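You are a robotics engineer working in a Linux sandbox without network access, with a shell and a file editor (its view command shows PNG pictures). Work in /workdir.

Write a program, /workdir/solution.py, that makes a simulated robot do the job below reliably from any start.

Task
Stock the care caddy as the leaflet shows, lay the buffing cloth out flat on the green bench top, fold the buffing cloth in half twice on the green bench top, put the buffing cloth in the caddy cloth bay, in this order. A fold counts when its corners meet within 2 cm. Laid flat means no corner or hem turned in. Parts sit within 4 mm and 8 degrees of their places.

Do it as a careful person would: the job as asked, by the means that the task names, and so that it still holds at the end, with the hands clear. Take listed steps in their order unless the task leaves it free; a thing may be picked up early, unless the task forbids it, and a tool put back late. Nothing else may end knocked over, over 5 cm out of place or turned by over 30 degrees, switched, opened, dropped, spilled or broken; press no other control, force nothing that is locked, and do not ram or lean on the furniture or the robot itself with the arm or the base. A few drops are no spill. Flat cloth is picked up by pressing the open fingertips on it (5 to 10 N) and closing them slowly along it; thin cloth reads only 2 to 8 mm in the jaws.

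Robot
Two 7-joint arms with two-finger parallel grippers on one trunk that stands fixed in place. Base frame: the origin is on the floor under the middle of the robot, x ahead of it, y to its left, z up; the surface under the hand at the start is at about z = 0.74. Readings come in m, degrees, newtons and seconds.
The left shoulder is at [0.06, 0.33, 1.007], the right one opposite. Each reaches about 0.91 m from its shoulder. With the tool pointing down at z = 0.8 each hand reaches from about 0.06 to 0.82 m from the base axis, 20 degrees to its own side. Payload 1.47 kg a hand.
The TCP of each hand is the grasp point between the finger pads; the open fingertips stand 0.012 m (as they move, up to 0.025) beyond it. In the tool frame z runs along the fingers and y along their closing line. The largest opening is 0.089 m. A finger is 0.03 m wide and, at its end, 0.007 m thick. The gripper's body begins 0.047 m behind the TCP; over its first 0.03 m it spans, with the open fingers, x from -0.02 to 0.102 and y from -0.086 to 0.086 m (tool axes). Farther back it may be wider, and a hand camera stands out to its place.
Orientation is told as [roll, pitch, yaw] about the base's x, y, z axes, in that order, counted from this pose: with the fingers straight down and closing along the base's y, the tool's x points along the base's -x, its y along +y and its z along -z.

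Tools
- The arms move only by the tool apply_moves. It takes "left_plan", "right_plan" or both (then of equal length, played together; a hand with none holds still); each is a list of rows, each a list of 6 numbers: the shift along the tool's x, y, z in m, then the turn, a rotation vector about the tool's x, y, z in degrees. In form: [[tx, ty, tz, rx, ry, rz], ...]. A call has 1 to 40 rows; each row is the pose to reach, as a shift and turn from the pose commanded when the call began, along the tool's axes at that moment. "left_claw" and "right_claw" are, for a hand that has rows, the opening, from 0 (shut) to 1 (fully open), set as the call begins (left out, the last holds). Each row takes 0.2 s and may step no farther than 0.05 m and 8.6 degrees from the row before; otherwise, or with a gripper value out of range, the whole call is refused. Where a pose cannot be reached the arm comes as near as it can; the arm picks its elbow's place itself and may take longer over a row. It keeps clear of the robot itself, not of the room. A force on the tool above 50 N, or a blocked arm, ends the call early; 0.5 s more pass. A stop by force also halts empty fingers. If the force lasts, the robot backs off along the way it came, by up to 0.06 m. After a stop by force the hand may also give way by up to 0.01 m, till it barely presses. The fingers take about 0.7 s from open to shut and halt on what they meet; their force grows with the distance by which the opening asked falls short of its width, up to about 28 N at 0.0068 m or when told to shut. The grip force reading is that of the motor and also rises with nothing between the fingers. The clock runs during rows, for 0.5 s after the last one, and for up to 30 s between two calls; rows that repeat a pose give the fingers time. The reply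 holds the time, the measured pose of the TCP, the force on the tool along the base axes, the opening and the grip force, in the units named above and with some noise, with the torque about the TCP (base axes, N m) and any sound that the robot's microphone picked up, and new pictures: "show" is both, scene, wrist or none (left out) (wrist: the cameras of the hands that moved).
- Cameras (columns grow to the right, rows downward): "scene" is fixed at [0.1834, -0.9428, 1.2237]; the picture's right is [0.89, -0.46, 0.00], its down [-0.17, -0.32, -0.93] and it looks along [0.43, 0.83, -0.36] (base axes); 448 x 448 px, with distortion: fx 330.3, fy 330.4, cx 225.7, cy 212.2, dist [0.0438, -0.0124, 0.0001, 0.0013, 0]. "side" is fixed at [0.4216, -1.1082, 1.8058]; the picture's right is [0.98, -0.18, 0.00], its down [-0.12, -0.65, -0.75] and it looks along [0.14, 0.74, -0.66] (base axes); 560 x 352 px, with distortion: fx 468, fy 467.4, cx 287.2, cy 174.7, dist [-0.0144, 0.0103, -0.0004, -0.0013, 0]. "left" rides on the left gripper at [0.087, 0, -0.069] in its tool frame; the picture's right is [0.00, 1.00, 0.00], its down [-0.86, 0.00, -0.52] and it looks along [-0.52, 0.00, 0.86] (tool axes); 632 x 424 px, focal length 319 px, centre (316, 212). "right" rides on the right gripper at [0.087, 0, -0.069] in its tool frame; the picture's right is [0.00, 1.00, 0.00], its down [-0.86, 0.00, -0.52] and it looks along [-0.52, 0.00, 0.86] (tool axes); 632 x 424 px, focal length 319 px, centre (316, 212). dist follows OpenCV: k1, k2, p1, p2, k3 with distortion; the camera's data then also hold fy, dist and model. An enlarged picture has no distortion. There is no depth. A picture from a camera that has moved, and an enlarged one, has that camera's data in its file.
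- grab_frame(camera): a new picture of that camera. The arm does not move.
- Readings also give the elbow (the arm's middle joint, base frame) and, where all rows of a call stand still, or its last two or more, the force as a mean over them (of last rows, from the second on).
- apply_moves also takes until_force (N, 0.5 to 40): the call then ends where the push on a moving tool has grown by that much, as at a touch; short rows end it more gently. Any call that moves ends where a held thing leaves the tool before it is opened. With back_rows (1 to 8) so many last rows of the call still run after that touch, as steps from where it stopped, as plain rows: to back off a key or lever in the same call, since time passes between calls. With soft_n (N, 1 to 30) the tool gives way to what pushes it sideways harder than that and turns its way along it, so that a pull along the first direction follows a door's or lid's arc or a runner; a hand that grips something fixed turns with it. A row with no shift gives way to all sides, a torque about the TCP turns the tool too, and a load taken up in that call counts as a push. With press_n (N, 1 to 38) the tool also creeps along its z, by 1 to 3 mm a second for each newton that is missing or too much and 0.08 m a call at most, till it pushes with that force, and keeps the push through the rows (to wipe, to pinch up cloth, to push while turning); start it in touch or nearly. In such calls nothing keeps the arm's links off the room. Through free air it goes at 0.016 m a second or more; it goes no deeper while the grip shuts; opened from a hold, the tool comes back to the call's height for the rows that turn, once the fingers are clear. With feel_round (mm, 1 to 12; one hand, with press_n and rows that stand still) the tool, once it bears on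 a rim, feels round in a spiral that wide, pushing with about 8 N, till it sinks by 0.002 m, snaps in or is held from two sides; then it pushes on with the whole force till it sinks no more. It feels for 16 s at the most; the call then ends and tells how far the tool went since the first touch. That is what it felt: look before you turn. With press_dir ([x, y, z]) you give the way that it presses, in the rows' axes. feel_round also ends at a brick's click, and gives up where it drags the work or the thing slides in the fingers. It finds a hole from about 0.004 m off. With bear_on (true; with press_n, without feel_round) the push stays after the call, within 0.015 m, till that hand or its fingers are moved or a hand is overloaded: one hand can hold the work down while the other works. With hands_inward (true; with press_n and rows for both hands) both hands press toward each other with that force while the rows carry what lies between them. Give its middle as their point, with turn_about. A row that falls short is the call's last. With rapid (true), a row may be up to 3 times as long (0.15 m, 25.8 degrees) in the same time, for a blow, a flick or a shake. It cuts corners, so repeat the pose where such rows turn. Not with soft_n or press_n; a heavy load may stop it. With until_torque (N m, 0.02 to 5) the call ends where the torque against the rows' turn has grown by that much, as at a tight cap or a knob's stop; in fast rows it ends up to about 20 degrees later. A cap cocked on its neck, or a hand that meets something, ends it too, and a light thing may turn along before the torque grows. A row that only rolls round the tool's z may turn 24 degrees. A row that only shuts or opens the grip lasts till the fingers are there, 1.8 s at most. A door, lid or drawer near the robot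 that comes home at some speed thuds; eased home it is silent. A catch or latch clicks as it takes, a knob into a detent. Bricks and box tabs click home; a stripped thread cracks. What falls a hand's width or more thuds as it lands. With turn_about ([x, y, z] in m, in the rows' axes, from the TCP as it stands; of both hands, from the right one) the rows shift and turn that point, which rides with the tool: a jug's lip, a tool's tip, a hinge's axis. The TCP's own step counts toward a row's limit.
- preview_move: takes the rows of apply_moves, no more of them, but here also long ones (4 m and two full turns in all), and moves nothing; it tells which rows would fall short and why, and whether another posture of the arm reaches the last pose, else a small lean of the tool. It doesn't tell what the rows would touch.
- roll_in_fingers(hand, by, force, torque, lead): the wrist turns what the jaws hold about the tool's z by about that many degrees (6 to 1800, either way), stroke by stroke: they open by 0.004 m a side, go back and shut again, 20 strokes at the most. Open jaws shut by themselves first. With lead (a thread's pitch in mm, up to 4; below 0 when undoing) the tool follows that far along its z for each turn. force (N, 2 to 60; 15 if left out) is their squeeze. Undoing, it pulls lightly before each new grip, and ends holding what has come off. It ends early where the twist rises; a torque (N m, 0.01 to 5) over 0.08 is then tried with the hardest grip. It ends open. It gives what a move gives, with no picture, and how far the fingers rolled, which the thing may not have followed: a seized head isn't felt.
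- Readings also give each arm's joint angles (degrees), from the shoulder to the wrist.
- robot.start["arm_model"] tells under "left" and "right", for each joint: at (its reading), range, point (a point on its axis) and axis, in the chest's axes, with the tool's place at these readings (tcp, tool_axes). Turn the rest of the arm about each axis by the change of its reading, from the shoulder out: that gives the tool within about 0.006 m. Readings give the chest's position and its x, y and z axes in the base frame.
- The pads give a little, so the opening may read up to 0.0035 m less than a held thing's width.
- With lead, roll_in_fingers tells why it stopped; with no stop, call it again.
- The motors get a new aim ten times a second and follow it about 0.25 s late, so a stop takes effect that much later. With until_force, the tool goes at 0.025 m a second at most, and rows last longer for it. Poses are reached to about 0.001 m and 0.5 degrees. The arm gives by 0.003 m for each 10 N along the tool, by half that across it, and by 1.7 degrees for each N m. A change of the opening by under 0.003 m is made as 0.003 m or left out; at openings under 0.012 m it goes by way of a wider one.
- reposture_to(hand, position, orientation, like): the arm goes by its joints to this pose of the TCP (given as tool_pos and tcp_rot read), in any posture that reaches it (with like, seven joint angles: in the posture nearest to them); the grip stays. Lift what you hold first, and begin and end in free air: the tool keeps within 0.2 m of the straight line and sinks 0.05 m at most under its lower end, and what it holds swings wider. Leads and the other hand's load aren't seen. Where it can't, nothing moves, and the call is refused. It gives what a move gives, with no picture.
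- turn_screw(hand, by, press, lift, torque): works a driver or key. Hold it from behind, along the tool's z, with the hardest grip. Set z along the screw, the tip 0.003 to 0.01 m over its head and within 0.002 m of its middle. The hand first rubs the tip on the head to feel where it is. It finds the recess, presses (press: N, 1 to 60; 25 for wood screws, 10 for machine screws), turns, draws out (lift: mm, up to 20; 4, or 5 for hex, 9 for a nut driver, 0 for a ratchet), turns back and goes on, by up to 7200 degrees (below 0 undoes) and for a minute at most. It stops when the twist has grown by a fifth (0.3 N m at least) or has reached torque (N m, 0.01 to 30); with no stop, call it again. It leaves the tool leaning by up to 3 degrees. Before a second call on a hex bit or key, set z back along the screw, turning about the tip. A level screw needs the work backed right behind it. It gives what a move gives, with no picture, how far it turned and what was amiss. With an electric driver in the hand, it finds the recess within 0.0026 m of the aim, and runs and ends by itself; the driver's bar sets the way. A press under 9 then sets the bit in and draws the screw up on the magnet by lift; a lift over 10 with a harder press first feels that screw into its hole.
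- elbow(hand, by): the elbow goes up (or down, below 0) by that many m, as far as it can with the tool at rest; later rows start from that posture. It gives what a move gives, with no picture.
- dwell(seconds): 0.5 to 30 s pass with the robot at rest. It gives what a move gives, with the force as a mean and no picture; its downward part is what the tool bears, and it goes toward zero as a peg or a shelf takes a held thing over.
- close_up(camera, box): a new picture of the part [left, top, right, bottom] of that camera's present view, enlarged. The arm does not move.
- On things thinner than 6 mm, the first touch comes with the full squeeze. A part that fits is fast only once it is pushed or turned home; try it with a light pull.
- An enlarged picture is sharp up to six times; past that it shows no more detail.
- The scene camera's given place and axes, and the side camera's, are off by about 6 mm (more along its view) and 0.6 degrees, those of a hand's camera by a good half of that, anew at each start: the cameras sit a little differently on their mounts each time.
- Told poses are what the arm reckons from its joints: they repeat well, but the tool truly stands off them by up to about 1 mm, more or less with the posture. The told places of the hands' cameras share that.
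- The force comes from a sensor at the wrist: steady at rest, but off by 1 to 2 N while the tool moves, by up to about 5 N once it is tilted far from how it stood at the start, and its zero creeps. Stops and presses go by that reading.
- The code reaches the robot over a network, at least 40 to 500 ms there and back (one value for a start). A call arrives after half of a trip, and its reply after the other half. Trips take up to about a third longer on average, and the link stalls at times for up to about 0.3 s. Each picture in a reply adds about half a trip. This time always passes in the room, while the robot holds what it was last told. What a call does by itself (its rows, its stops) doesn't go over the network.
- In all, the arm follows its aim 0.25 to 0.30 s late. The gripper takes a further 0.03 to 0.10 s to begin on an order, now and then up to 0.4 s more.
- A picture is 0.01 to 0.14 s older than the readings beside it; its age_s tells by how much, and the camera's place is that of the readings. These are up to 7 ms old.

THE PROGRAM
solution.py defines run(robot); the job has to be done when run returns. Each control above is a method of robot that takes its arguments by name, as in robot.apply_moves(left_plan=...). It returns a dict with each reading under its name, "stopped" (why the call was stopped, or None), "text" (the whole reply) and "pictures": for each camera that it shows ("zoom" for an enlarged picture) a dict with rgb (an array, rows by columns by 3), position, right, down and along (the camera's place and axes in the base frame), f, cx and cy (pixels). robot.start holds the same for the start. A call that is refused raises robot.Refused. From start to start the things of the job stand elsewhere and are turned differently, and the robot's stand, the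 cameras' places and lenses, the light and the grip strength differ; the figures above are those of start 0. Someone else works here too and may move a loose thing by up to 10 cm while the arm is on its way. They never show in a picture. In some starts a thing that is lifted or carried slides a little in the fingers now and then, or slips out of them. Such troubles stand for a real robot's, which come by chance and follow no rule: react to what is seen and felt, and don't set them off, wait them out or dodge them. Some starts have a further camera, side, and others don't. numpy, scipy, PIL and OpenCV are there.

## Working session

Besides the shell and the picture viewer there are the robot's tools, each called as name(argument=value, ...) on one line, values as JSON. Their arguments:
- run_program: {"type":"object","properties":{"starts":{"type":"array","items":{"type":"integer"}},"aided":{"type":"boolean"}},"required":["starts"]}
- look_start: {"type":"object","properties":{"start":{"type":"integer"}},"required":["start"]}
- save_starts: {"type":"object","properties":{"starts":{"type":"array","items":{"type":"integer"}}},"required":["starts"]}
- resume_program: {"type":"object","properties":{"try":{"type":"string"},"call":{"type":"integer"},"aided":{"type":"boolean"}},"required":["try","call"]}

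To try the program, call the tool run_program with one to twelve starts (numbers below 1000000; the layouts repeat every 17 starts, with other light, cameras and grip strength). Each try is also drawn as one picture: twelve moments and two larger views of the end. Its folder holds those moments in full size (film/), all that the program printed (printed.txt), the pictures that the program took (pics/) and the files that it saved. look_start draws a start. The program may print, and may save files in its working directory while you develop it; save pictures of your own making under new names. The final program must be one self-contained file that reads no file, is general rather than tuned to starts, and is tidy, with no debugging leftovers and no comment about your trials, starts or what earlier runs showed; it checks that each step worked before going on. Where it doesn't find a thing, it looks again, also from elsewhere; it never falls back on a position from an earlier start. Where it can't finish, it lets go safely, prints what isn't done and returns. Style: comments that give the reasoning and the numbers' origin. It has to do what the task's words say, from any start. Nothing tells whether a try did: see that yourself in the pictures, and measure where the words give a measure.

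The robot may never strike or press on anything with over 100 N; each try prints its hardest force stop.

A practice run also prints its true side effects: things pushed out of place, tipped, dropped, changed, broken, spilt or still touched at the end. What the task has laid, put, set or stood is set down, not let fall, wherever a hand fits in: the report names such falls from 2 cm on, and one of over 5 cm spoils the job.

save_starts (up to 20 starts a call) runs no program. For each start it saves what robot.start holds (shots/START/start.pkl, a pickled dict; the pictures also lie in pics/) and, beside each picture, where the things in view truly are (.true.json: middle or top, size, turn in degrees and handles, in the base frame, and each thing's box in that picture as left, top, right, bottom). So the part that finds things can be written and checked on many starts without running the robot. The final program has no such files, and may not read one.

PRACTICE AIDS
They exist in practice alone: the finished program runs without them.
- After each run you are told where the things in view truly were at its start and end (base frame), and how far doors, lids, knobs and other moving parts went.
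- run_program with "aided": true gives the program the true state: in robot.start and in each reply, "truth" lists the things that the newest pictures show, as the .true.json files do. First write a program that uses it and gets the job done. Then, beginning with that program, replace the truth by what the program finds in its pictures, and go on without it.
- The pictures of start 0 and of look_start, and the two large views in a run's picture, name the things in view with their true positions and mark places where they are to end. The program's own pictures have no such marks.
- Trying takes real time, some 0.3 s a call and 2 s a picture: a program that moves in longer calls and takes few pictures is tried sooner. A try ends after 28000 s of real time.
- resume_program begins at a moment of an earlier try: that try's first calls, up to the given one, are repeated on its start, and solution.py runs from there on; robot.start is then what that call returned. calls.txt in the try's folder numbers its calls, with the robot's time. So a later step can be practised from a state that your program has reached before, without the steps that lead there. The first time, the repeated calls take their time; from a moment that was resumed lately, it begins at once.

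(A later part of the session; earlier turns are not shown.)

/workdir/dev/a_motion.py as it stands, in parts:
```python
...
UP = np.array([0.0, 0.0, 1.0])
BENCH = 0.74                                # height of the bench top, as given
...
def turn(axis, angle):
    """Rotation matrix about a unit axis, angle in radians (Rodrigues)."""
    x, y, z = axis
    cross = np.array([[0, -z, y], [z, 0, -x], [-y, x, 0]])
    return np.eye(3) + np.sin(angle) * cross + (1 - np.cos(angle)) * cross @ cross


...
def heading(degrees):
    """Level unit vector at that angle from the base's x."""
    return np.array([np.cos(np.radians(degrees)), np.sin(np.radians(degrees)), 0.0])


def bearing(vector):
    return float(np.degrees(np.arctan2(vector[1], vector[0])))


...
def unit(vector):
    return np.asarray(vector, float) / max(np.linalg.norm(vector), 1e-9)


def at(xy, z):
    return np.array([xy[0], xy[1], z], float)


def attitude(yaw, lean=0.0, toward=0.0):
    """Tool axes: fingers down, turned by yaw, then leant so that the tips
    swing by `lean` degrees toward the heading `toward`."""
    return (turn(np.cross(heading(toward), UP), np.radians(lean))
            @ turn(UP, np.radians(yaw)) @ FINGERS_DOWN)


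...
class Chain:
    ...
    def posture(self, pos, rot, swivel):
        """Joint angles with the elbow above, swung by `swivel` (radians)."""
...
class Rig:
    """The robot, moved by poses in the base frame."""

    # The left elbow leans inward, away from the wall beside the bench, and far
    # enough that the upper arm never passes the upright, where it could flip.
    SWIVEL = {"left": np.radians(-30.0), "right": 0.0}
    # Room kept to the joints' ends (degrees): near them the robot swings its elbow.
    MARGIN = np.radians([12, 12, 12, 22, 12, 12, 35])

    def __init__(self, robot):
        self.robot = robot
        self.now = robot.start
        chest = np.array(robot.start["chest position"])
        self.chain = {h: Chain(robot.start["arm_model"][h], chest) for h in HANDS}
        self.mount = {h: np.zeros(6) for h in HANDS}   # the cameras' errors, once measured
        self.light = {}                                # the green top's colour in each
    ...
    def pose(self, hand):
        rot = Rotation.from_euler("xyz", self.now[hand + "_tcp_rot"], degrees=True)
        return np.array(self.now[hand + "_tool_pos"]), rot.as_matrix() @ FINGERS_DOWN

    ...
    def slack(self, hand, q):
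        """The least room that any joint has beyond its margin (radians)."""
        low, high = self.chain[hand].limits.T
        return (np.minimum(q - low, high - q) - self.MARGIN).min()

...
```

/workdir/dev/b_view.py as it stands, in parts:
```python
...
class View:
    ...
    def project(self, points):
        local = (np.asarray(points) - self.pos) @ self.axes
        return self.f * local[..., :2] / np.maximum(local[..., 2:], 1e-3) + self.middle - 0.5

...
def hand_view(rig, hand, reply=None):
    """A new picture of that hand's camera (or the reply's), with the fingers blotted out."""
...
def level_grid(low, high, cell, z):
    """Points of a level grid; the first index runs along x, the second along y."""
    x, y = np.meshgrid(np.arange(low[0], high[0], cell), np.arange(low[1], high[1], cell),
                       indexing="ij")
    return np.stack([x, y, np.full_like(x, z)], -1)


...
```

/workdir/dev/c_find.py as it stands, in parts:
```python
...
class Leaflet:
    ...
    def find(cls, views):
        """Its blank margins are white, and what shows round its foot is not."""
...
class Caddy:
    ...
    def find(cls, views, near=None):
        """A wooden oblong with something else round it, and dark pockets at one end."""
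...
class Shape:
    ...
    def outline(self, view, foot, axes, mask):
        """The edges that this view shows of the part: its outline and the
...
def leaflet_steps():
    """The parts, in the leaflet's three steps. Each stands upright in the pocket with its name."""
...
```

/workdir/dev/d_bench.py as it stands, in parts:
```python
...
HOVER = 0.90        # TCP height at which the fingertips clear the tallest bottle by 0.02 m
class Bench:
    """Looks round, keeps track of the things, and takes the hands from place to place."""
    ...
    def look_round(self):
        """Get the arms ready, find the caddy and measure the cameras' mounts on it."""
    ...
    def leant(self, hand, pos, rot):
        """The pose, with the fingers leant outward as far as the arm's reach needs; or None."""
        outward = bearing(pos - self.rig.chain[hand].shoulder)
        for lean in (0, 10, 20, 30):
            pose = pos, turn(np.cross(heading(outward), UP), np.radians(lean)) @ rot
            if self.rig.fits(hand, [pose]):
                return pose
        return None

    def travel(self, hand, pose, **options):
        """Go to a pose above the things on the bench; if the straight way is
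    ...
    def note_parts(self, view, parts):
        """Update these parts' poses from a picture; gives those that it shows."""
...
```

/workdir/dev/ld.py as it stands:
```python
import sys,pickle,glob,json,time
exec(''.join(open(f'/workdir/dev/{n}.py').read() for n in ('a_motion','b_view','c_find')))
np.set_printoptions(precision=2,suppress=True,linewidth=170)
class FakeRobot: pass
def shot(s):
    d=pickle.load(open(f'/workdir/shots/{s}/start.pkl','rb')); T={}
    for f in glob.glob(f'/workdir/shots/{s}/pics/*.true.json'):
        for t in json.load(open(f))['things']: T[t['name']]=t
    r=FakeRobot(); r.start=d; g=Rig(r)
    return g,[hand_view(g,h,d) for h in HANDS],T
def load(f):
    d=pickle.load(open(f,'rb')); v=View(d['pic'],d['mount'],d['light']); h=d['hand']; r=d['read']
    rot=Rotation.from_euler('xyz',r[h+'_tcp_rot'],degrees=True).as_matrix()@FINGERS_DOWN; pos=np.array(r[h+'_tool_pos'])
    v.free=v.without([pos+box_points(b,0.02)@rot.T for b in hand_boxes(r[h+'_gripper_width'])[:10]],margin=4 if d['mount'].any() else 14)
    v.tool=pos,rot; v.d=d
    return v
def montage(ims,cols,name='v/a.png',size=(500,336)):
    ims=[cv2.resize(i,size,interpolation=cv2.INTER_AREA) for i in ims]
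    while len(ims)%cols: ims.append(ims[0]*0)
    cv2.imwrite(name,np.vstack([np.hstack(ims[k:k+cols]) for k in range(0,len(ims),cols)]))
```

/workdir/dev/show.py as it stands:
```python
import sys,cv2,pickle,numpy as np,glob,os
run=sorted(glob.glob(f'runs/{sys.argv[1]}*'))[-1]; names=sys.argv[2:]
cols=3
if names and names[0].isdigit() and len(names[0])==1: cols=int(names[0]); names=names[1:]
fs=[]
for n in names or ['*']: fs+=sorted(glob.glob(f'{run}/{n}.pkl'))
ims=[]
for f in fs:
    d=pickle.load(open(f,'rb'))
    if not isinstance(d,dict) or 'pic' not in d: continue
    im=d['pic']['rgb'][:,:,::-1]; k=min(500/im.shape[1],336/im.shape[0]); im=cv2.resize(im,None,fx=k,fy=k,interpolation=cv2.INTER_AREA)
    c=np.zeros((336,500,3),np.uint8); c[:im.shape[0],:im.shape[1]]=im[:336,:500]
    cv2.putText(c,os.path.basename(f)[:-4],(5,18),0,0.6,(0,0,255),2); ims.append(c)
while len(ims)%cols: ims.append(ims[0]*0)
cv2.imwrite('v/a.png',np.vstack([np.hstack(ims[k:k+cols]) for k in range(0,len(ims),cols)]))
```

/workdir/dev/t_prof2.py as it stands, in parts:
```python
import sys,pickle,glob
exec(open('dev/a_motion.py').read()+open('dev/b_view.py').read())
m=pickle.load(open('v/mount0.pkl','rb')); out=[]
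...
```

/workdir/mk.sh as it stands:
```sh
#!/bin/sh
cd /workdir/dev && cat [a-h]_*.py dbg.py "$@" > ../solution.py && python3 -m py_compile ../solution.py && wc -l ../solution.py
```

run_program(starts=[0,14,4,8], aided=true)

```text
start 0: the program ran to its end; ended at 97 s after 50 calls; force stops 0; side effects: ck paste is still touched; picture: runs/012_start0/film.png
truly, at the start (base frame, m): guitar polish bottle middle [0.393, -0.368, 0.796], turned -91.0 degrees; lemon oil bottle middle [0.301, -0.284, 0.789], turned 161.0 degrees; fret paste tin middle [0.343, -0.108, 0.753], turned 46.0 degrees; string cleaner stick middle [0.376, -0.269, 0.78], turned 45.0 degrees; fret eraser middle [0.445, 0.059, 0.754], turned -123.0 degrees; dusting brush middle [0.466, -0.008, 0.79], turned -83.0 degrees; buffing cloth middle [0.529, 0.203, 0.759], its own corners [[0.486, 0.209, 0.741], [0.553, 0.142, 0.741], [0.571, 0.149, 0.801], [0.549, 0.329, 0.742]], 25% lying open; green bench top top [0.678, 0.035, 0.74], turned 90.0 degrees; caddy cloth bay top [0.532, -0.136, 0.746], turned 90.0 degrees; care caddy middle [0.532, -0.202, 0.757], turned -90.0 degrees
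truly, at the end (base frame, m): guitar polish bottle middle [0.599, -0.331, 0.804], turned -92.0 degrees; lemon oil bottle middle [0.598, -0.263, 0.797], turned -160.0 degrees; fret paste tin middle [0.344, -0.108, 0.753], turned 46.0 degrees; string cleaner stick middle [0.376, -0.269, 0.78], turned 45.0 degrees; fret eraser middle [0.445, 0.059, 0.754], turned -123.0 degrees; dusting brush middle [0.466, -0.008, 0.79], turned -83.0 degrees; buffing cloth middle [0.529, 0.203, 0.759], its own corners [[0.486, 0.209, 0.741], [0.553, 0.142, 0.741], [0.571, 0.149, 0.801], [0.549, 0.329, 0.742]], 25% lying open; green bench top top [0.678, 0.035, 0.74], turned 90.0 degrees; caddy cloth bay top [0.532, -0.136, 0.746], turned 90.0 degrees; care caddy middle [0.532, -0.202, 0.757], turned -90.0 degrees
mount [ 0.3 -1.6 -0.8 -0.1 -0.3  0. ] [ 532.2 -203.3   -0.2] 0.05 [ 761.  -120.    14.1] 0.2900000000000008 0.478 [] 29.9
     low [0.4 0.1 0. ] 0.76
#23 polish yaw180 p0 w=0.0379 seen [ 1.6 -1.1 -0.4  1.1] now [-0.   0.3  0.3  0.8] 0.88 caddy [ 532.5 -203.1   -0.2] 0.07 last [85.6 78.9]
     in: foot-seat [0.2 0.1 1.9] F [-0.6  0.1  0.4] t 53.6
     low [-0.6 -0.6  0.3] 0.74
#38 oil yaw180 p-24 w=0.0288 seen [-1.2  0.9  0.1  1.3] now [-2.7  1.4  0.8  0.7] 0.84 caddy [ 532.2 -203.4   -0.3] 0.06 last [95.9 78.3]
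     in: foot-seat [ 0.2 -0.2  2.2] F [ 0.1 -0.1  0. ] t 81.0
     low [ 0.1 -0.1  0. ] 0.64
Traceback (most recent call last):
  File "solution.py", line 1404, in run
    Stocker(b).stock()
    ~~~~~~~~~~~~~~~~^^
  File "solution.py", line 1209, in stock
    self.stow(part)
    ~~~~~~~~~^^^^^^
  File "solution.py", line 1214, in stow
    if grasp is not None and self.insert(grasp) and self.is_seated(part):
                             ~~~~~~~~~~~^^^^^^^
  File "solution.py", line 1333, in insert
    carried = self.carry(grasp, axes)
  File "solution.py", line 1328, in carry
    raise Failed(f"there is no way to carry the {part.name}")
<run_path>.Failed: there is no way to carry the fret paste tin
rt 96.50442266464233 95.6

start 14: the program ran to its end; ended at 162 s after 103 calls; force stops 0; side effects: none; picture: runs/012_start14/film.png
truly, at the start (base frame, m): guitar polish bottle middle [0.514, -0.398, 0.796], turned -117.0 degrees; lemon oil bottle middle [0.544, -0.291, 0.789], turned 84.0 degrees; fret paste tin middle [0.502, -0.145, 0.753], turned -29.0 degrees; string cleaner stick middle [0.48, -0.262, 0.78], turned -48.0 degrees; fret eraser middle [0.54, -0.241, 0.754], turned -159.0 degrees; dusting brush middle [0.477, -0.01, 0.79], turned -126.0 degrees; buffing cloth middle [0.665, 0.206, 0.757], its own corners [[0.62, 0.21, 0.741], [0.648, 0.113, 0.741], [0.64, 0.216, 0.748], [0.681, 0.338, 0.741]], 22% lying open; green bench top top [0.827, 0.035, 0.74], turned 90.0 degrees; caddy cloth bay top [0.682, -0.136, 0.746], turned 90.0 degrees; care caddy middle [0.682, -0.202, 0.757], turned -90.0 degrees
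truly, at the end (base frame, m): guitar polish bottle middle [0.749, -0.33, 0.804], turned -115.0 degrees; lemon oil bottle middle [0.748, -0.262, 0.797], turned 144.0 degrees; fret paste tin middle [0.683, -0.331, 0.775], turned -118.0 degrees; string cleaner stick middle [0.687, -0.262, 0.788], turned -47.0 degrees; fret eraser middle [0.616, -0.327, 0.774], turned -90.0 degrees; dusting brush middle [0.623, -0.259, 0.798], turned -162.0 degrees; buffing cloth middle [0.665, 0.206, 0.757], its own corners [[0.62, 0.21, 0.741], [0.648, 0.113, 0.741], [0.64, 0.216, 0.748], [0.681, 0.338, 0.741]], 22% lying open; green bench top top [0.827, 0.035, 0.74], turned 90.0 degrees; caddy cloth bay top [0.682, -0.136, 0.746], turned 90.0 degrees; care caddy middle [0.682, -0.202, 0.757], turned -90.0 degrees; care kit leaflet middle [0.957, -0.027, 0.873], turned -97.0 degrees; preamp valve middle [0.781, -0.66, 0.786], turned -90.0 degrees
mount [-1.2  2.9  1.9 -0.2  0.1  0. ] [ 681.5 -201.2    0.3] 0.06 [862.  -20.   -5.6] 0.4350000000000007 0.4830000000000001 [] 30.1
     low [0.  0.2 0. ] 0.8
#23 polish yaw180 p0 w=0.0373 seen [ 0.1 -0.2 -0.1  1. ] now [ 0.8 -0.8 -0.2  0.7] 0.71 caddy [ 681.2 -201.7    0.4] 0.07 last [52.  83.7]
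     in: foot-seat [ 0.6 -0.1  1.9] F [0.1 0.2 0.1] t 50.9
     low [0.  0.5 0. ] 0.83
#38 oil yaw180 p0 w=0.0295 seen [-0.9  1.   0.2  0.9] now [-1.8  1.7  0.5 -0. ] 0.87 caddy [ 681.3 -201.7    0.3] 0.06 last [76.9 77.2]
     in: foot-seat [0.4 0.  2. ] F [0.4 0.6 0.5] t 72.8
     low [-0.3  0.5  0. ] 0.65
#53 paste yaw240 p0 w=0.0481 seen [-1.2  1.2  0.5  0.6] now [-0.5  1.   1.2  1. ] 0.83 caddy [ 681.7 -201.7    0.3] 0.14 last [94.3 64.3]
     in: foot-seat [-0.3 -0.1  2.2] F [0.2 0.6 0.2] t 94.7
     low [-0.   0.6  0. ] 0.85
#68 strings yaw150 p0 w=0.022 seen [-1.6  1.3  0.5  0.8] now [-1.   1.4  2.5  0.7] 0.75 caddy [ 682.1 -201.2    0.3] 0.05 last [79.6 68.9]
     in: foot-seat [0.  0.  1.9] F [0.  0.9 0.4] t 116.0
     low [0.8 0.5 0. ] 0.66
#83 eraser yaw90 p0 w=0.0193 seen [ 0.1 -2.1  2.2 -0.3] now [ 0.6  1.6 -0.8 -1. ] 0.68 caddy [ 681.3 -200.9    0.5] 0.15 last [89.7 95.2]
     in: foot-seat [ 0.1  0.3 -0. ] F [0.  0.7 0.5] t 136.5
     low [-1.   0.2  0. ] 0.64
#98 brush yaw270 p0 w=0.0176 seen [-5.6  4.9  2.   0.1] now [-15.4  15.8   7.5   0.3] 0.77 caddy [ 682.1 -201.6    0.2] 0.12 last [92.1 71.7]
     in: foot-seat [ 0.   0.5 26.1] F [-0.1  0.8  0.1] t 158.7
rt 183.41401529312134 161.7

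start 4: the program ran to its end; ended at 179 s after 106 calls; force stops 0; side effects: none; picture: runs/012_start4/film.png
truly, at the start (base frame, m): guitar polish bottle middle [0.384, -0.277, 0.796], turned -124.0 degrees; lemon oil bottle middle [0.405, 0.113, 0.789], turned 51.0 degrees; fret paste tin middle [0.38, -0.13, 0.753], turned 21.0 degrees; string cleaner stick middle [0.313, -0.243, 0.78], turned 66.0 degrees; fret eraser middle [0.343, -0.404, 0.754], turned 131.0 degrees; dusting brush middle [0.406, 0.041, 0.79], turned -118.0 degrees; buffing cloth middle [0.571, 0.201, 0.761], its own corners [[0.522, 0.175, 0.741], [0.596, 0.086, 0.741], [0.515, 0.154, 0.75], [0.576, 0.353, 0.741]], 25% lying open; green bench top top [0.677, 0.035, 0.74], turned 90.0 degrees; caddy cloth bay top [0.532, -0.136, 0.746], turned 90.0 degrees; care caddy middle [0.532, -0.202, 0.757], turned -90.0 degrees
truly, at the end (base frame, m): guitar polish bottle middle [0.598, -0.33, 0.804], turned -124.0 degrees; lemon oil bottle middle [0.598, -0.262, 0.797], turned 26.0 degrees; fret paste tin middle [0.532, -0.331, 0.775], turned 31.0 degrees; string cleaner stick middle [0.535, -0.261, 0.788], turned -174.0 degrees; fret eraser middle [0.466, -0.329, 0.774], turned 90.0 degrees; dusting brush middle [0.472, -0.26, 0.798], turned -78.0 degrees; buffing cloth middle [0.571, 0.201, 0.761], its own corners [[0.522, 0.175, 0.741], [0.596, 0.086, 0.741], [0.515, 0.154, 0.75], [0.576, 0.353, 0.741]], 25% lying open; green bench top top [0.677, 0.035, 0.74], turned 90.0 degrees; caddy cloth bay top [0.532, -0.136, 0.746], turned 90.0 degrees; care caddy middle [0.532, -0.202, 0.757], turned -90.0 degrees; care kit leaflet middle [0.847, -0.055, 0.873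], turned -70.0 degrees; preamp valve middle [0.631, -0.66, 0.786], turned -90.0 degrees
mount [-3.6  2.2  3.5 -0.1 -0.2 -0. ] [ 531.  -201.8   -0. ] 0.1 [759.  -96.   22.7] 0.2850000000000008 0.4730000000000001 [] 27.3
     low [-0.  -0.5  0. ] 0.83
#22 polish yaw180 p0 w=0.0373 seen [ 1.9 -1.8 -0.5 -0.1] now [ 1.6 -1.8 -0.4  0.1] 0.79 caddy [ 531.2 -201.9    0. ] 0.05 last [84.1 88.8]
     in: foot-seat [0.3 0.1 1.7] F [-0.6  0.1  0. ] t 48.1
     low [-0.6  0.   0. ] 0.91
#38 oil yaw140 p0 w=0.0295 seen [-2.4  1.3  0.5  0.5] now [-1.1  0.5  0.3  0.5] 0.83 caddy [ 531.2 -202.1   -0. ] 0.08 last [90.7 88.1]
     in: foot-seat [0.6 0.2 2. ] F [0.2 0.3 0.1] t 76.6
     low [-0.4 -0.2  0. ] 0.6
#53 paste yaw140 p0 w=0.0475 seen [-1.4  0.9  0.9  0.4] now [-1.1  0.9  1.1  0.7] 0.86 caddy [ 531.4 -202.1   -0. ] 0.16 last [93.5 83.3]
     in: foot-seat [ 0.3 -0.3  1.8] F [-0.3  0.   0.6] t 98.0
     low [-0.1  0.2  0. ] 0.75
#68 strings yaw190 p-12 w=0.0216 seen [-1.9  1.1  0.8 -0.1] now [-1.2  1.1  1.  -0.6] 0.91 caddy [ 530.9 -201.9   -0. ] 0.14 last [79.2 76.5]
     in: foot-seat [ 1.4 -0.6  1.9] F [ 0.3 -0.2  0.8] t 122.2
     low [ 0. -0. -0.] 0.71
#83 eraser yaw90 p-12 w=0.0193 seen [ 1.4  4.8 -4.4  0.8] now [ 4.9  3.  -6.4  1. ] 0.76 caddy [ 531.1 -201.8    0.1] 0.37 last [84.4 82.3]
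     in: foot-seat [ 0.5 -0.1 -0.1] F [-0.5  0.2  0.5] t 146.2
     low [-0.7 -0.   0. ] 0.75
#101 brush yaw90 p0 w=0.018 seen [-13.1  11.    3.8   1. ] now [-12.8  10.4   3.9   0.8] 0.89 caddy [ 531.3 -202.1   -0.1] 0.02 last [93.4 76.8]
     in: foot-seat [ 0.5 -0.1  1.8] F [ 0.2 -0.5  0.6] t 175.6
rt 202.5844316482544 178.8

start 8: the program ran to its end; ended at 77 s after 43 calls; force stops 0; side effects: ck polish is still touched; picture: runs/012_start8/film.png
truly, at the start (base frame, m): guitar polish bottle middle [0.425, -0.294, 0.796], turned 102.0 degrees; lemon oil bottle middle [0.397, -0.032, 0.789], turned 66.0 degrees; fret paste tin middle [0.39, -0.108, 0.753], turned -176.0 degrees; string cleaner stick middle [0.447, -0.206, 0.78], turned 14.0 degrees; fret eraser middle [0.354, -0.169, 0.754], turned 158.0 degrees; dusting brush middle [0.397, 0.1, 0.79], turned -61.0 degrees; buffing cloth middle [0.532, 0.272, 0.762], its own corners [[0.487, 0.279, 0.741], [0.52, 0.2, 0.741], [0.488, 0.265, 0.787], [0.623, 0.382, 0.742]], 22% lying open; green bench top top [0.727, 0.085, 0.74], turned 90.0 degrees; caddy cloth bay top [0.582, -0.086, 0.746], turned 90.0 degrees; care caddy middle [0.582, -0.152, 0.757], turned -90.0 degrees; care kit leaflet middle [0.813, -0.124, 0.873], turned -94.0 degrees
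truly, at the end (base frame, m): guitar polish bottle middle [0.632, -0.395, 0.947], turned -151.0 degrees; lemon oil bottle middle [0.397, -0.032, 0.789], turned 66.0 degrees; fret paste tin middle [0.39, -0.108, 0.753], turned -176.0 degrees; string cleaner stick middle [0.447, -0.206, 0.78], turned 14.0 degrees; fret eraser middle [0.354, -0.169, 0.754], turned 158.0 degrees; dusting brush middle [0.397, 0.1, 0.79], turned -61.0 degrees; buffing cloth middle [0.532, 0.272, 0.762], its own corners [[0.487, 0.279, 0.741], [0.52, 0.2, 0.741], [0.488, 0.265, 0.787], [0.623, 0.382, 0.742]], 22% lying open; green bench top top [0.727, 0.085, 0.74], turned 90.0 degrees; caddy cloth bay top [0.582, -0.086, 0.746], turned 90.0 degrees; preamp valve middle [0.681, -0.61, 0.786], turned -90.0 degrees; power valve middle [0.745, -0.61, 0.801], turned -90.0 degrees; power valve middle [0.809, -0.61, 0.801], turned -90.0 degrees; care caddy middle [0.582, -0.152, 0.757], turned -90.0 degrees; preamp valve middle [0.681, -0.674, 0.786], turned -90.0 degrees; preamp valve middle [0.745, -0.674, 0.786], turned -90.0 degrees; valve rack middle [0.745, -0.642, 0.751], turned -90.0 degrees
mount [-1.1  1.9 -3.6 -0.4 -0.1  0. ] [ 580.6 -151.7  359.9] 0.07 [ 714.  -120.    -3.9] 0.33500000000000074 0.5229999999999999 [] 26.6
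     low [ 0.2 -0.   0. ] 0.78
   ! 21 stopped in row 2 (right hand): the held thing left the tool; the commanded pose is now the measured one
Traceback (most recent call last):
  File "solution.py", line 1404, in run
    Stocker(b).stock()
    ~~~~~~~~~~~~~~~~^^
  File "solution.py", line 1209, in stock
    self.stow(part)
    ~~~~~~~~~^^^^^^
  File "solution.py", line 1213, in stow
    grasp = self.pick(part)
  File "solution.py", line 1257, in pick
    bench.hunt(part)
    ~~~~~~~~~~^^^^^^
  File "solution.py", line 1152, in hunt
    raise Failed(f"the {part.name} is not to be seen")
<run_path>.Failed: the guitar polish bottle is not to be seen
rt 88.77198600769043 76.7
```

```bash
cd /workdir && cat runs/012_start8/calls.txt | sed -n 15,28p | cut -c1-200; python3 - <<'E'
exec(open('dev/ld.py').read())
for f in sorted(glob.glob('runs/012_start8/p0[12]*.pkl')):
    v=load(f); r=v.d['read']; t=v.d['truth']['guitar polish bottle']; print(f[-9:],v.d['who'],r['clock'],r['right_tool_pos'],r['right_tcp_rot'],r['right_gripper_width'],r['right_finger_force'],r['right_wrist_force'],t['centre'],t['tilt'],((np.array(t['centre'])-v.tool[0])@v.tool[1]*1e3))
E
python3 dev/show.py 012_start8 3 'p01[5-9]*' 'p02[0-7]*'
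```

```text
15 30.2 s grab_frame
16 31.6 s apply_moves
17 35.2 s apply_moves
18 35.3 s grab_frame
19 36.7 s apply_moves
20 36.8 s grab_frame
21 38.2 s apply_moves
22 39.1 s apply_moves
23 40.8 s apply_moves
24 40.9 s grab_frame
25 43.9 s apply_moves
26 44.1 s grab_frame
27 46.0 s reposture_to
28 49.5 s apply_moves
p010r.pkl look_from 21.4 [0.5746, -0.2282, 0.9097] [-0.2, 0.2, 81.2] 0.0887 0.0 [0.0, 0.1, -0.1] [0.425, -0.294, 0.796] 0 [ 87.51 138.17 113.52]
p013r.pkl look_from 26.6 [0.4199, -0.0917, 1.0675] [-0.3, 18.0, 180.0] 0.0887 0.0 [0.2, 0.1, -0.1] [0.425, -0.294, 0.796] 0 [-79.05 203.66 258.73]
p015r.pkl pick 30.1 [0.4216, -0.2955, 0.9004] [-0.1, 0.0, 179.8] 0.0488 0.0 [0.1, 0.0, 0.1] [0.425, -0.294, 0.796] 0 [  3.39  -1.33 104.4 ]
p018r.pkl pick 35.2 [0.4226, -0.2933, 0.814] [-0.1, 0.1, 179.7] 0.0488 0.1 [0.2, 0.0, 0.1] [0.425, -0.294, 0.796] 0 [ 2.37  0.72 18.  ]
p020r.pkl pick 36.7 [0.4225, -0.2934, 0.814] [-0.1, 0.1, 179.7] 0.0373 27.9 [-0.1, -0.2, 0.3] [0.425, -0.293, 0.796] 0 [ 2.47 -0.38 18.01]
p024r.pkl look_from 40.8 [0.3489, -0.2309, 1.007] [-0.1, 18.2, 179.9] 0.0209 27.8 [0.0, -0.1, -1.1] [0.368, -0.23, 0.946] 16 [-0.91 -0.82 63.91]
p026r.pkl look_from 43.9 [0.4, 0.0985, 1.0076] [0.0, 18.0, 179.9] 0.0209 27.8 [0.2, -0.4, -1.1] [0.419, 0.099, 0.946] 15 [-0.97 -0.53 64.46]
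p029r.pkl look_from 49.5 [0.5689, -0.3518, 1.0071] [-0.1, 18.4, 179.9] 0.0209 27.6 [0.0, 0.4, -0.8] [0.589, -0.351, 0.947] 16 [ 0.1  -0.72 63.37]
```

View /workdir/v/a.png

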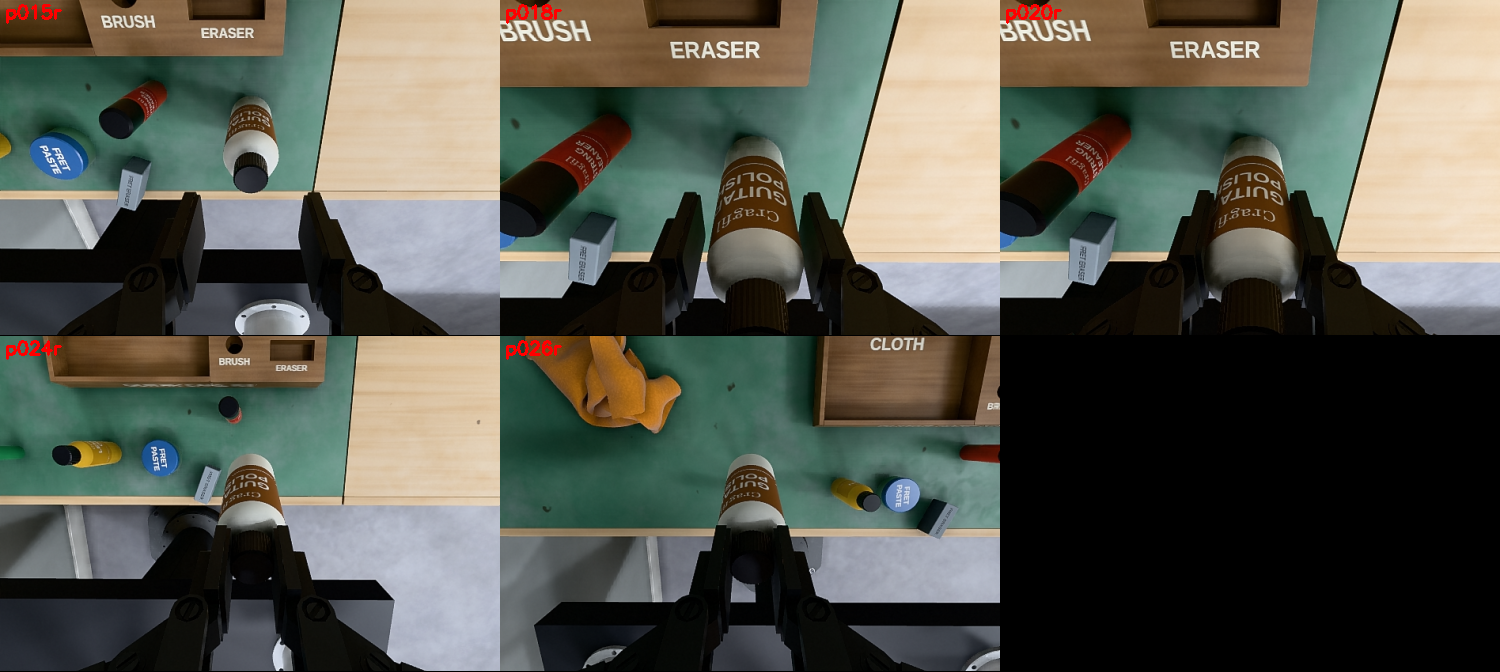

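```bash
cd /workdir && cat > dev/r2.py <<'E'
def run(robot):
    b=Bench(robot); b.look_round(); rig=b.rig
    for p in b.parts:
        c=at(p.pose[0],HOVER); az=bearing(c-rig.chain['right'].shoulder); E=[]
        for y in (60,150,240,310):
            try: b.travel('right',b.leant('right',c,attitude(az+y)),hold=1,grip=0.05)
            except Exception as e: print(e); continue
            v=hand_view(rig,'right'); b.note_parts(v,[p]); E.append((p.pose[0],rig.pose('right')[1],v.n))
        m=np.mean([e[0] for e in E],0)
        print(p.key,[e[2] for e in E],*[((e[0]-m)@e[1]*1e3)[:2] for e in E])
E
./mk.sh r2.py
```

```text
1404 ../solution.py
```

run_program(starts=[4,0], aided=true)

```text
start 4: the program ran to its end; ended at 107 s after 46 calls; force stops 0; side effects: none; picture: runs/013_start4/film.png
truly, at the start (base frame, m): guitar polish bottle middle [0.384, -0.277, 0.796], turned -124.0 degrees; lemon oil bottle middle [0.405, 0.113, 0.789], turned 51.0 degrees; fret paste tin middle [0.38, -0.13, 0.753], turned 21.0 degrees; string cleaner stick middle [0.313, -0.243, 0.78], turned 66.0 degrees; fret eraser middle [0.343, -0.404, 0.754], turned 131.0 degrees; dusting brush middle [0.406, 0.041, 0.79], turned -118.0 degrees; buffing cloth middle [0.571, 0.201, 0.761], its own corners [[0.522, 0.175, 0.741], [0.596, 0.086, 0.741], [0.515, 0.154, 0.75], [0.576, 0.353, 0.741]], 25% lying open; green bench top top [0.677, 0.035, 0.74], turned 90.0 degrees; caddy cloth bay top [0.532, -0.136, 0.746], turned 90.0 degrees; care caddy middle [0.532, -0.202, 0.757], turned -90.0 degrees
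truly, at the end (base frame, m): guitar polish bottle middle [0.384, -0.277, 0.796], turned -124.0 degrees; lemon oil bottle middle [0.405, 0.113, 0.789], turned 51.0 degrees; fret paste tin middle [0.38, -0.13, 0.753], turned 21.0 degrees; string cleaner stick middle [0.313, -0.243, 0.78], turned 66.0 degrees; fret eraser middle [0.343, -0.404, 0.754], turned 131.0 degrees; dusting brush middle [0.406, 0.041, 0.79], turned -118.0 degrees; buffing cloth middle [0.571, 0.201, 0.761], its own corners [[0.522, 0.175, 0.741], [0.596, 0.086, 0.741], [0.515, 0.154, 0.75], [0.576, 0.353, 0.741]], 25% lying open; green bench top top [0.677, 0.035, 0.74], turned 90.0 degrees; caddy cloth bay top [0.532, -0.136, 0.746], turned 90.0 degrees; care caddy middle [0.532, -0.202, 0.757], turned -90.0 degrees
polish [14, 16, 18, 21] [-0. -0.] [-0.4  0.1] [-0.2  0.2] [-0.1  0.3]
oil [23, 25, 28, 30] [ 0.1 -0.2] [-0.   0.1] [0.2 0.2] [ 0.3 -0.1]
paste [32, 34, 36, 38] [0.1 0. ] [0.1 0.1] [0.2 0. ] [ 0.1 -0.1]
'NoneType' object is not subscriptable
'NoneType' object is not subscriptable
'NoneType' object is not subscriptable
'NoneType' object is not subscriptable
  return _methods._mean(a, axis=axis, dtype=dtype,
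  ret = ret.dtype.type(ret / rcount)
strings []
'NoneType' object is not subscriptable
'NoneType' object is not subscriptable
'NoneType' object is not subscriptable
'NoneType' object is not subscriptable
eraser []
brush [40, 42, 44, 46] [-0.3 -0.1] [-0.8 -0.2] [-0.5  0.3] [-0.4  0.1]

start 0: the program ran to its end; ended at 146 s after 59 calls; force stops 0; side effects: none; picture: runs/013_start0/film.png
truly, at the start (base frame, m): guitar polish bottle middle [0.393, -0.368, 0.796], turned -91.0 degrees; lemon oil bottle middle [0.301, -0.284, 0.789], turned 161.0 degrees; fret paste tin middle [0.343, -0.108, 0.753], turned 46.0 degrees; string cleaner stick middle [0.376, -0.269, 0.78], turned 45.0 degrees; fret eraser middle [0.445, 0.059, 0.754], turned -123.0 degrees; dusting brush middle [0.466, -0.008, 0.79], turned -83.0 degrees; buffing cloth middle [0.529, 0.203, 0.759], its own corners [[0.486, 0.209, 0.741], [0.553, 0.142, 0.741], [0.571, 0.149, 0.801], [0.549, 0.329, 0.742]], 25% lying open; green bench top top [0.678, 0.035, 0.74], turned 90.0 degrees; caddy cloth bay top [0.532, -0.136, 0.746], turned 90.0 degrees; care caddy middle [0.532, -0.202, 0.757], turned -90.0 degrees
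truly, at the end (base frame, m): guitar polish bottle middle [0.393, -0.368, 0.796], turned -91.0 degrees; lemon oil bottle middle [0.301, -0.284, 0.789], turned 161.0 degrees; fret paste tin middle [0.343, -0.108, 0.753], turned 46.0 degrees; string cleaner stick middle [0.376, -0.269, 0.78], turned 45.0 degrees; fret eraser middle [0.445, 0.059, 0.754], turned -123.0 degrees; dusting brush middle [0.466, -0.008, 0.79], turned -83.0 degrees; buffing cloth middle [0.529, 0.203, 0.759], its own corners [[0.486, 0.209, 0.741], [0.553, 0.142, 0.741], [0.571, 0.149, 0.801], [0.549, 0.329, 0.742]], 25% lying open; green bench top top [0.678, 0.035, 0.74], turned 90.0 degrees; caddy cloth bay top [0.532, -0.136, 0.746], turned 90.0 degrees; care caddy middle [0.532, -0.202, 0.757], turned -90.0 degrees; care kit leaflet middle [0.859, -0.095, 0.873], turned -76.0 degrees
polish [15, 17, 19, 21] [-0.   0.1] [-0.4 -0.1] [ 0.1 -0.4] [-0.8  0.1]
'NoneType' object is not subscriptable
'NoneType' object is not subscriptable
'NoneType' object is not subscriptable
'NoneType' object is not subscriptable
  return _methods._mean(a, axis=axis, dtype=dtype,
  ret = ret.dtype.type(ret / rcount)
oil []
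paste [24, 27, 29, 31] [-0.4  0.3] [-0.2  0.2] [-0.   0.3] [-0.2 -0.1]
strings [34, 37, 39, 42] [-0.9 -0.1] [-0.9  0.2] [-0.8  0. ] [-0.7  0.3]
eraser [44, 46, 48, 51] [-0.2  0. ] [-0.7 -0.1] [-0.2  0.2] [-0.5  0. ]
brush [53, 55, 57, 59] [-0.8  0. ] [-0.7 -0.2] [-0.8  0.1] [-0.6  0. ]
```

```bash
cd /workdir && cat > dev/t_ws.py <<'E'
exec(open('dev/ld.py').read())
g,V,T=shot(0); print(np.degrees(g.chain['right'].limits).round().tolist())
for z in (0.78,0.82,0.9):
    for r in (0.16,0.2,0.24,0.28,0.32,0.66,0.69,0.71):
        p=at(g.chain['right'].shoulder+r*heading(10),z); q=g.chain['right'].posture(p,attitude(190),0.0)
        print(z,r,None if q is None else (np.degrees(q).round(),round(np.degrees(g.slack('right',q)))))
E
python3 dev/t_ws.py
cat > dev/t_m.py <<'E'
exec(open('dev/ld.py').read())
parts={p.key:p for p in sum(leaflet_steps(),[])}
sets=[('013_start0','strings',[34,37,39,42]),('013_start0','brush',[53,55,57,59]),('013_start0','eraser',[44,46,48,51]),('013_start0','polish',[15,17,19,21]),('013_start4','oil',[23,25,28,30]),('013_start4','paste',[32,34,36,38]),('013_start4','brush',[40,42,44,46]),('013_start4','polish',[14,16,18,21])]
out=[]
for run,key,ns in sets:
    p=parts[key]; E=[]
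    for n in ns:
        v=load(f'runs/{run}/p{n:03d}r.pkl'); t=v.d['truth'][p.name]; tc=at(t['centre'],BENCH)
        pose=p.find(v,v.free,level_grid(tc-0.012,tc+0.012,0.004,BENCH).reshape(-1,3)); E.append((v,pose,p.last))
    A=np.array([v.tool[1][:2,1] for v,_,_ in E]); m=at(np.linalg.lstsq(A,[a@e[1][0][:2] for a,e in zip(A,E)],rcond=None)[0],BENCH)
    print(key,*[((e[1][0]-m)@e[0].tool[1]*1e3)[:2] for e in E],np.array([e[2] for e in E]).mean(0))
    v,pose,_=E[1]; pose=m,pose[1]
    u=v.project(pose[0]+p.shape.mesh.reshape(-1,3)@pose[1].T); c=(u.min(0)+u.max(0))/2; r=np.ptp(u,axis=0).max()*.53+2; k=250/r
    im=cv2.warpAffine(255*(v.rgb[:,:,::-1]/255.)**0.6,np.array([[k,0,250-k*c[0]],[0,k,250-k*c[1]]]),(500,500),flags=cv2.INTER_CUBIC).clip(0,255).astype(np.uint8)
    loc=p.shape.outline(v,*pose,v.free); W=pose[0]+loc@pose[1].T
    for q in v.project(W[:,0]): cv2.circle(im,tuple(((q-c)*k+250).round().astype(int).tolist()),1,(255,0,255),-1)
    out.append(im)
montage(out,4,size=(500,500))
E
python3 dev/t_m.py
```

```text
[[-175.0, 175.0], [-116.0, 118.0], [-175.0, 175.0], [-3.0, 181.0], [-175.0, 175.0], [-95.0, 178.0], [-175.0, 175.0]]
0.78 0.16 (array([ 10., -55.,   0., 191.,   0.,  45.,   0.]), -32)
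0.78 0.2 (array([ 10., -34.,  -0., 183.,   0.,  31.,   0.]), -24)
0.78 0.24 (array([ 10., -21.,  -0., 175.,   0.,  26.,   0.]), -16)
0.78 0.28 (array([ 10., -12.,  -0., 167.,  -0.,  25.,   0.]), -8)
0.78 0.32 (array([ 10.,  -5.,  -0., 160.,  -0.,  25.,   0.]), -1)
0.78 0.66 (array([10., 50.,  0., 75., -0., 56.,  0.]), 56)
0.78 0.69 (array([10., 58.,  0., 61., -0., 62.,  0.]), 42)
0.78 0.71 (array([10., 65.,  0., 47., -0., 68.,  0.]), 28)
0.82 0.16 (array([ 10., -69.,   0., 187.,   0.,  61.,   0.]), -28)
0.82 0.2 (array([ 10., -47.,   0., 180.,   0.,  47.,   0.]), -21)
0.82 0.24 (array([ 10., -33.,  -0., 173.,   0.,  39.,   0.]), -14)
0.82 0.28 (array([ 10., -22.,  -0., 166.,   0.,  36.,   0.]), -7)
0.82 0.32 (array([ 10., -13.,  -0., 158.,  -0.,  35.,   0.]), 1)
0.82 0.66 (array([10., 46.,  0., 73., -0., 60.,  0.]), 54)
0.82 0.69 (array([10., 55.,  0., 59., -0., 66.,  0.]), 40)
0.82 0.71 (array([10., 62.,  0., 45., -0., 73.,  0.]), 26)
0.9 0.16 (array([ 10., -74.,   0., 175.,   0.,  79.,   0.]), -16)
0.9 0.2 (array([ 10., -58.,   0., 171.,   0.,  68.,   0.]), -12)
0.9 0.24 (array([ 10., -45.,  -0., 165.,   0.,  60.,   0.]), -6)
0.9 0.28 (array([ 10., -34.,  -0., 159.,   0.,  55.,   0.]), 0)
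0.9 0.32 (array([ 10., -25.,  -0., 152.,   0.,  52.,   0.]), 7)
0.9 0.66 (array([10., 42.,  0., 68., -0., 70.,  0.]), 49)
0.9 0.69 (array([10., 52.,  0., 51., -0., 77.,  0.]), 32)
0.9 0.71 None
strings [-0.84 -0.07] [-0.92  0.18] [-0.9  -0.13] [-0.77  0.19] [0.68 0.74]
brush [-0.65  0.04] [-0.71 -0.1 ] [-0.86  0.08] [-0.7  -0.11] [0.95 0.73]
eraser [-0.26  0.09] [-0.52 -0.07] [-0.21  0.12] [-0.51 -0.07] [0.95 0.85]Traceback (most recent call last):
  File "/workdir/dev/t_m.py", line 10, in <module>
    A=np.array([v.tool[1][:2,1] for v,_,_ in E]); m=at(np.linalg.lstsq(A,[a@e[1][0][:2] for a,e in zip(A,E)],rcond=None)[0],BENCH)
                                                                            ~~~~^^^
TypeError: 'NoneType' object is not subscriptable
```

View /workdir/v/a.png

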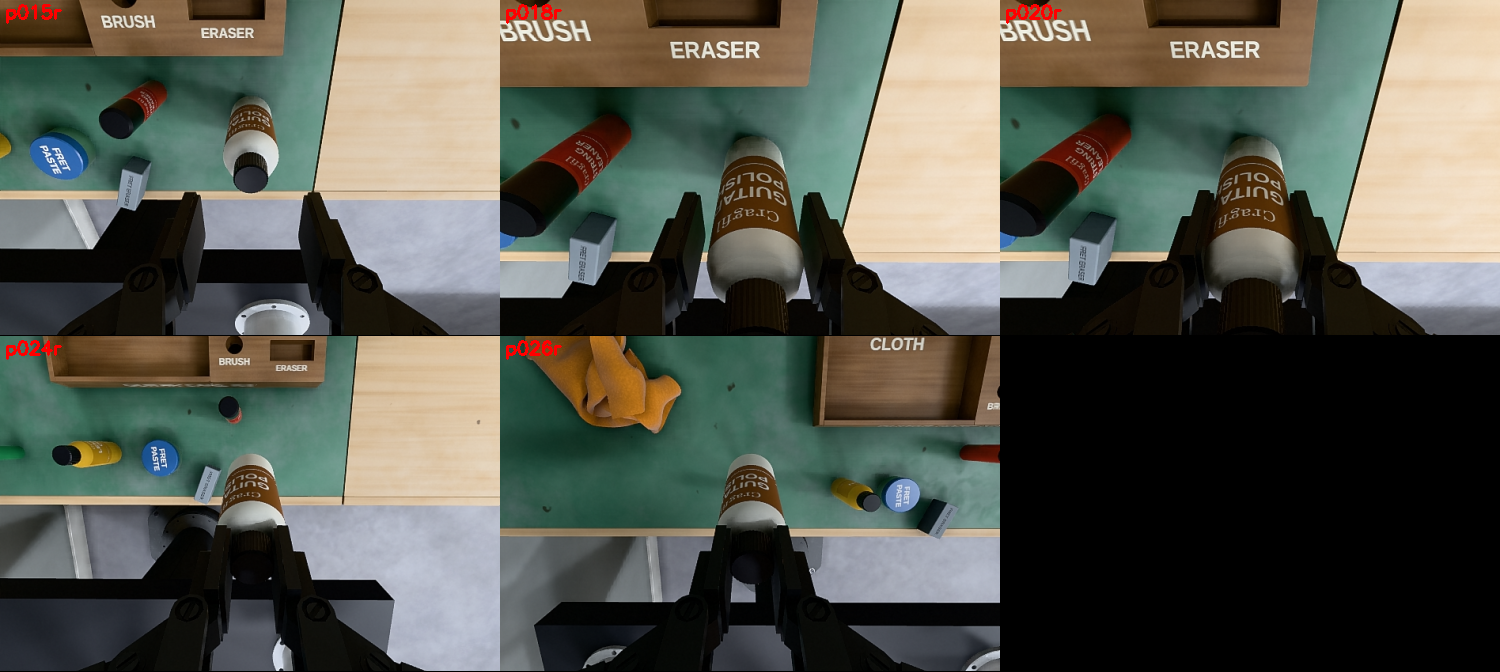

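```bash
cd /workdir && python3 - <<'E'
s=open('dev/a_motion.py').read()
s=s.replace('''    MARGIN = np.radians([12, 12, 12, 22, 12, 12, 35])''','''    MARGIN = np.radians([[12, 12, 12, 22, 12, 12, 35], [12, 12, 12, 10, 12, 12, 35]])''')
s=s.replace("return (np.minimum(q - low, high - q) - self.MARGIN).min()","return (np.array([q - low, high - q]) - self.MARGIN).min()")
open('dev/a_motion.py','w').write(s)
s=open('dev/d_bench.py').read()
s=s.replace('''        """The pose, with the fingers leant outward as far as the arm's reach needs; or None."""
        outward = bearing(pos - self.rig.chain[hand].shoulder)
        for lean in (0, 10, 20, 30):
            pose = pos, turn(np.cross(heading(outward), UP), np.radians(lean)) @ rot
''','''        """The pose, with the fingers leant outward (or, close by, inward) as
        far as the arm's reach needs; or None."""
        outward = at(pos - self.rig.chain[hand].shoulder, 0)
        for lean in np.radians([0, 10, 20, 30]) * np.sign(np.linalg.norm(outward) - 0.45):
            pose = pos, turn(np.cross(unit(outward), UP), lean) @ rot
''')
open('dev/d_bench.py','w').write(s)
E
sed -i 's/p=parts\[key\]; E=\[\]/p=parts[key]; E=[]; p.SURE=0.02/; s/np.array(\[e\[2\] for e in E\]).mean(0)/np.array([e[2] for e in E]).ravel()/' dev/t_m.py; python3 dev/t_m.py
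```

```text
strings [-0.84 -0.07] [-0.92  0.18] [-0.9  -0.13] [-0.77  0.19] [0.69 0.71 0.68 0.78 0.57 0.75 0.77 0.72]
brush [-0.65  0.04] [-0.71 -0.1 ] [-0.86  0.08] [-0.7  -0.11] [0.94 0.73 0.93 0.66 0.98 0.72 0.96 0.81]
eraser [-0.26  0.09] [-0.52 -0.07] [-0.21  0.12] [-0.51 -0.07] [0.96 0.85 0.92 0.81 0.93 0.81 0.97 0.92]
polish [-0.41  0.41] [-0.5  0. ] [-0.43  0.41] [-0.79  0.  ] [0.94 0.65 0.94 0.83 0.26 0.74 0.77 0.68]
oil [ 0.02 -0.03] [-0.24 -0.02] [ 0.29 -0.02] [ 0.54 -0.02] [0.92 0.82 0.77 0.74 0.97 0.84 0.97 0.85]
paste [0.07 0.01] [0.12 0.  ] [0.28 0.01] [0.18 0.  ] [0.98 0.83 0.92 0.54 0.94 0.57 0.98 0.73]
brush [-0.22  0.05] [-0.9  -0.06] [-0.58  0.07] [-0.27 -0.06] [0.96 0.7  0.92 0.79 0.9  0.77 0.96 0.79]
polish [0.03 0.13] [-0.5   0.15] [-0.2   0.08] [-0.04  0.16] [0.86 0.82 0.86 0.89 0.51 0.85 0.86 0.68]
```

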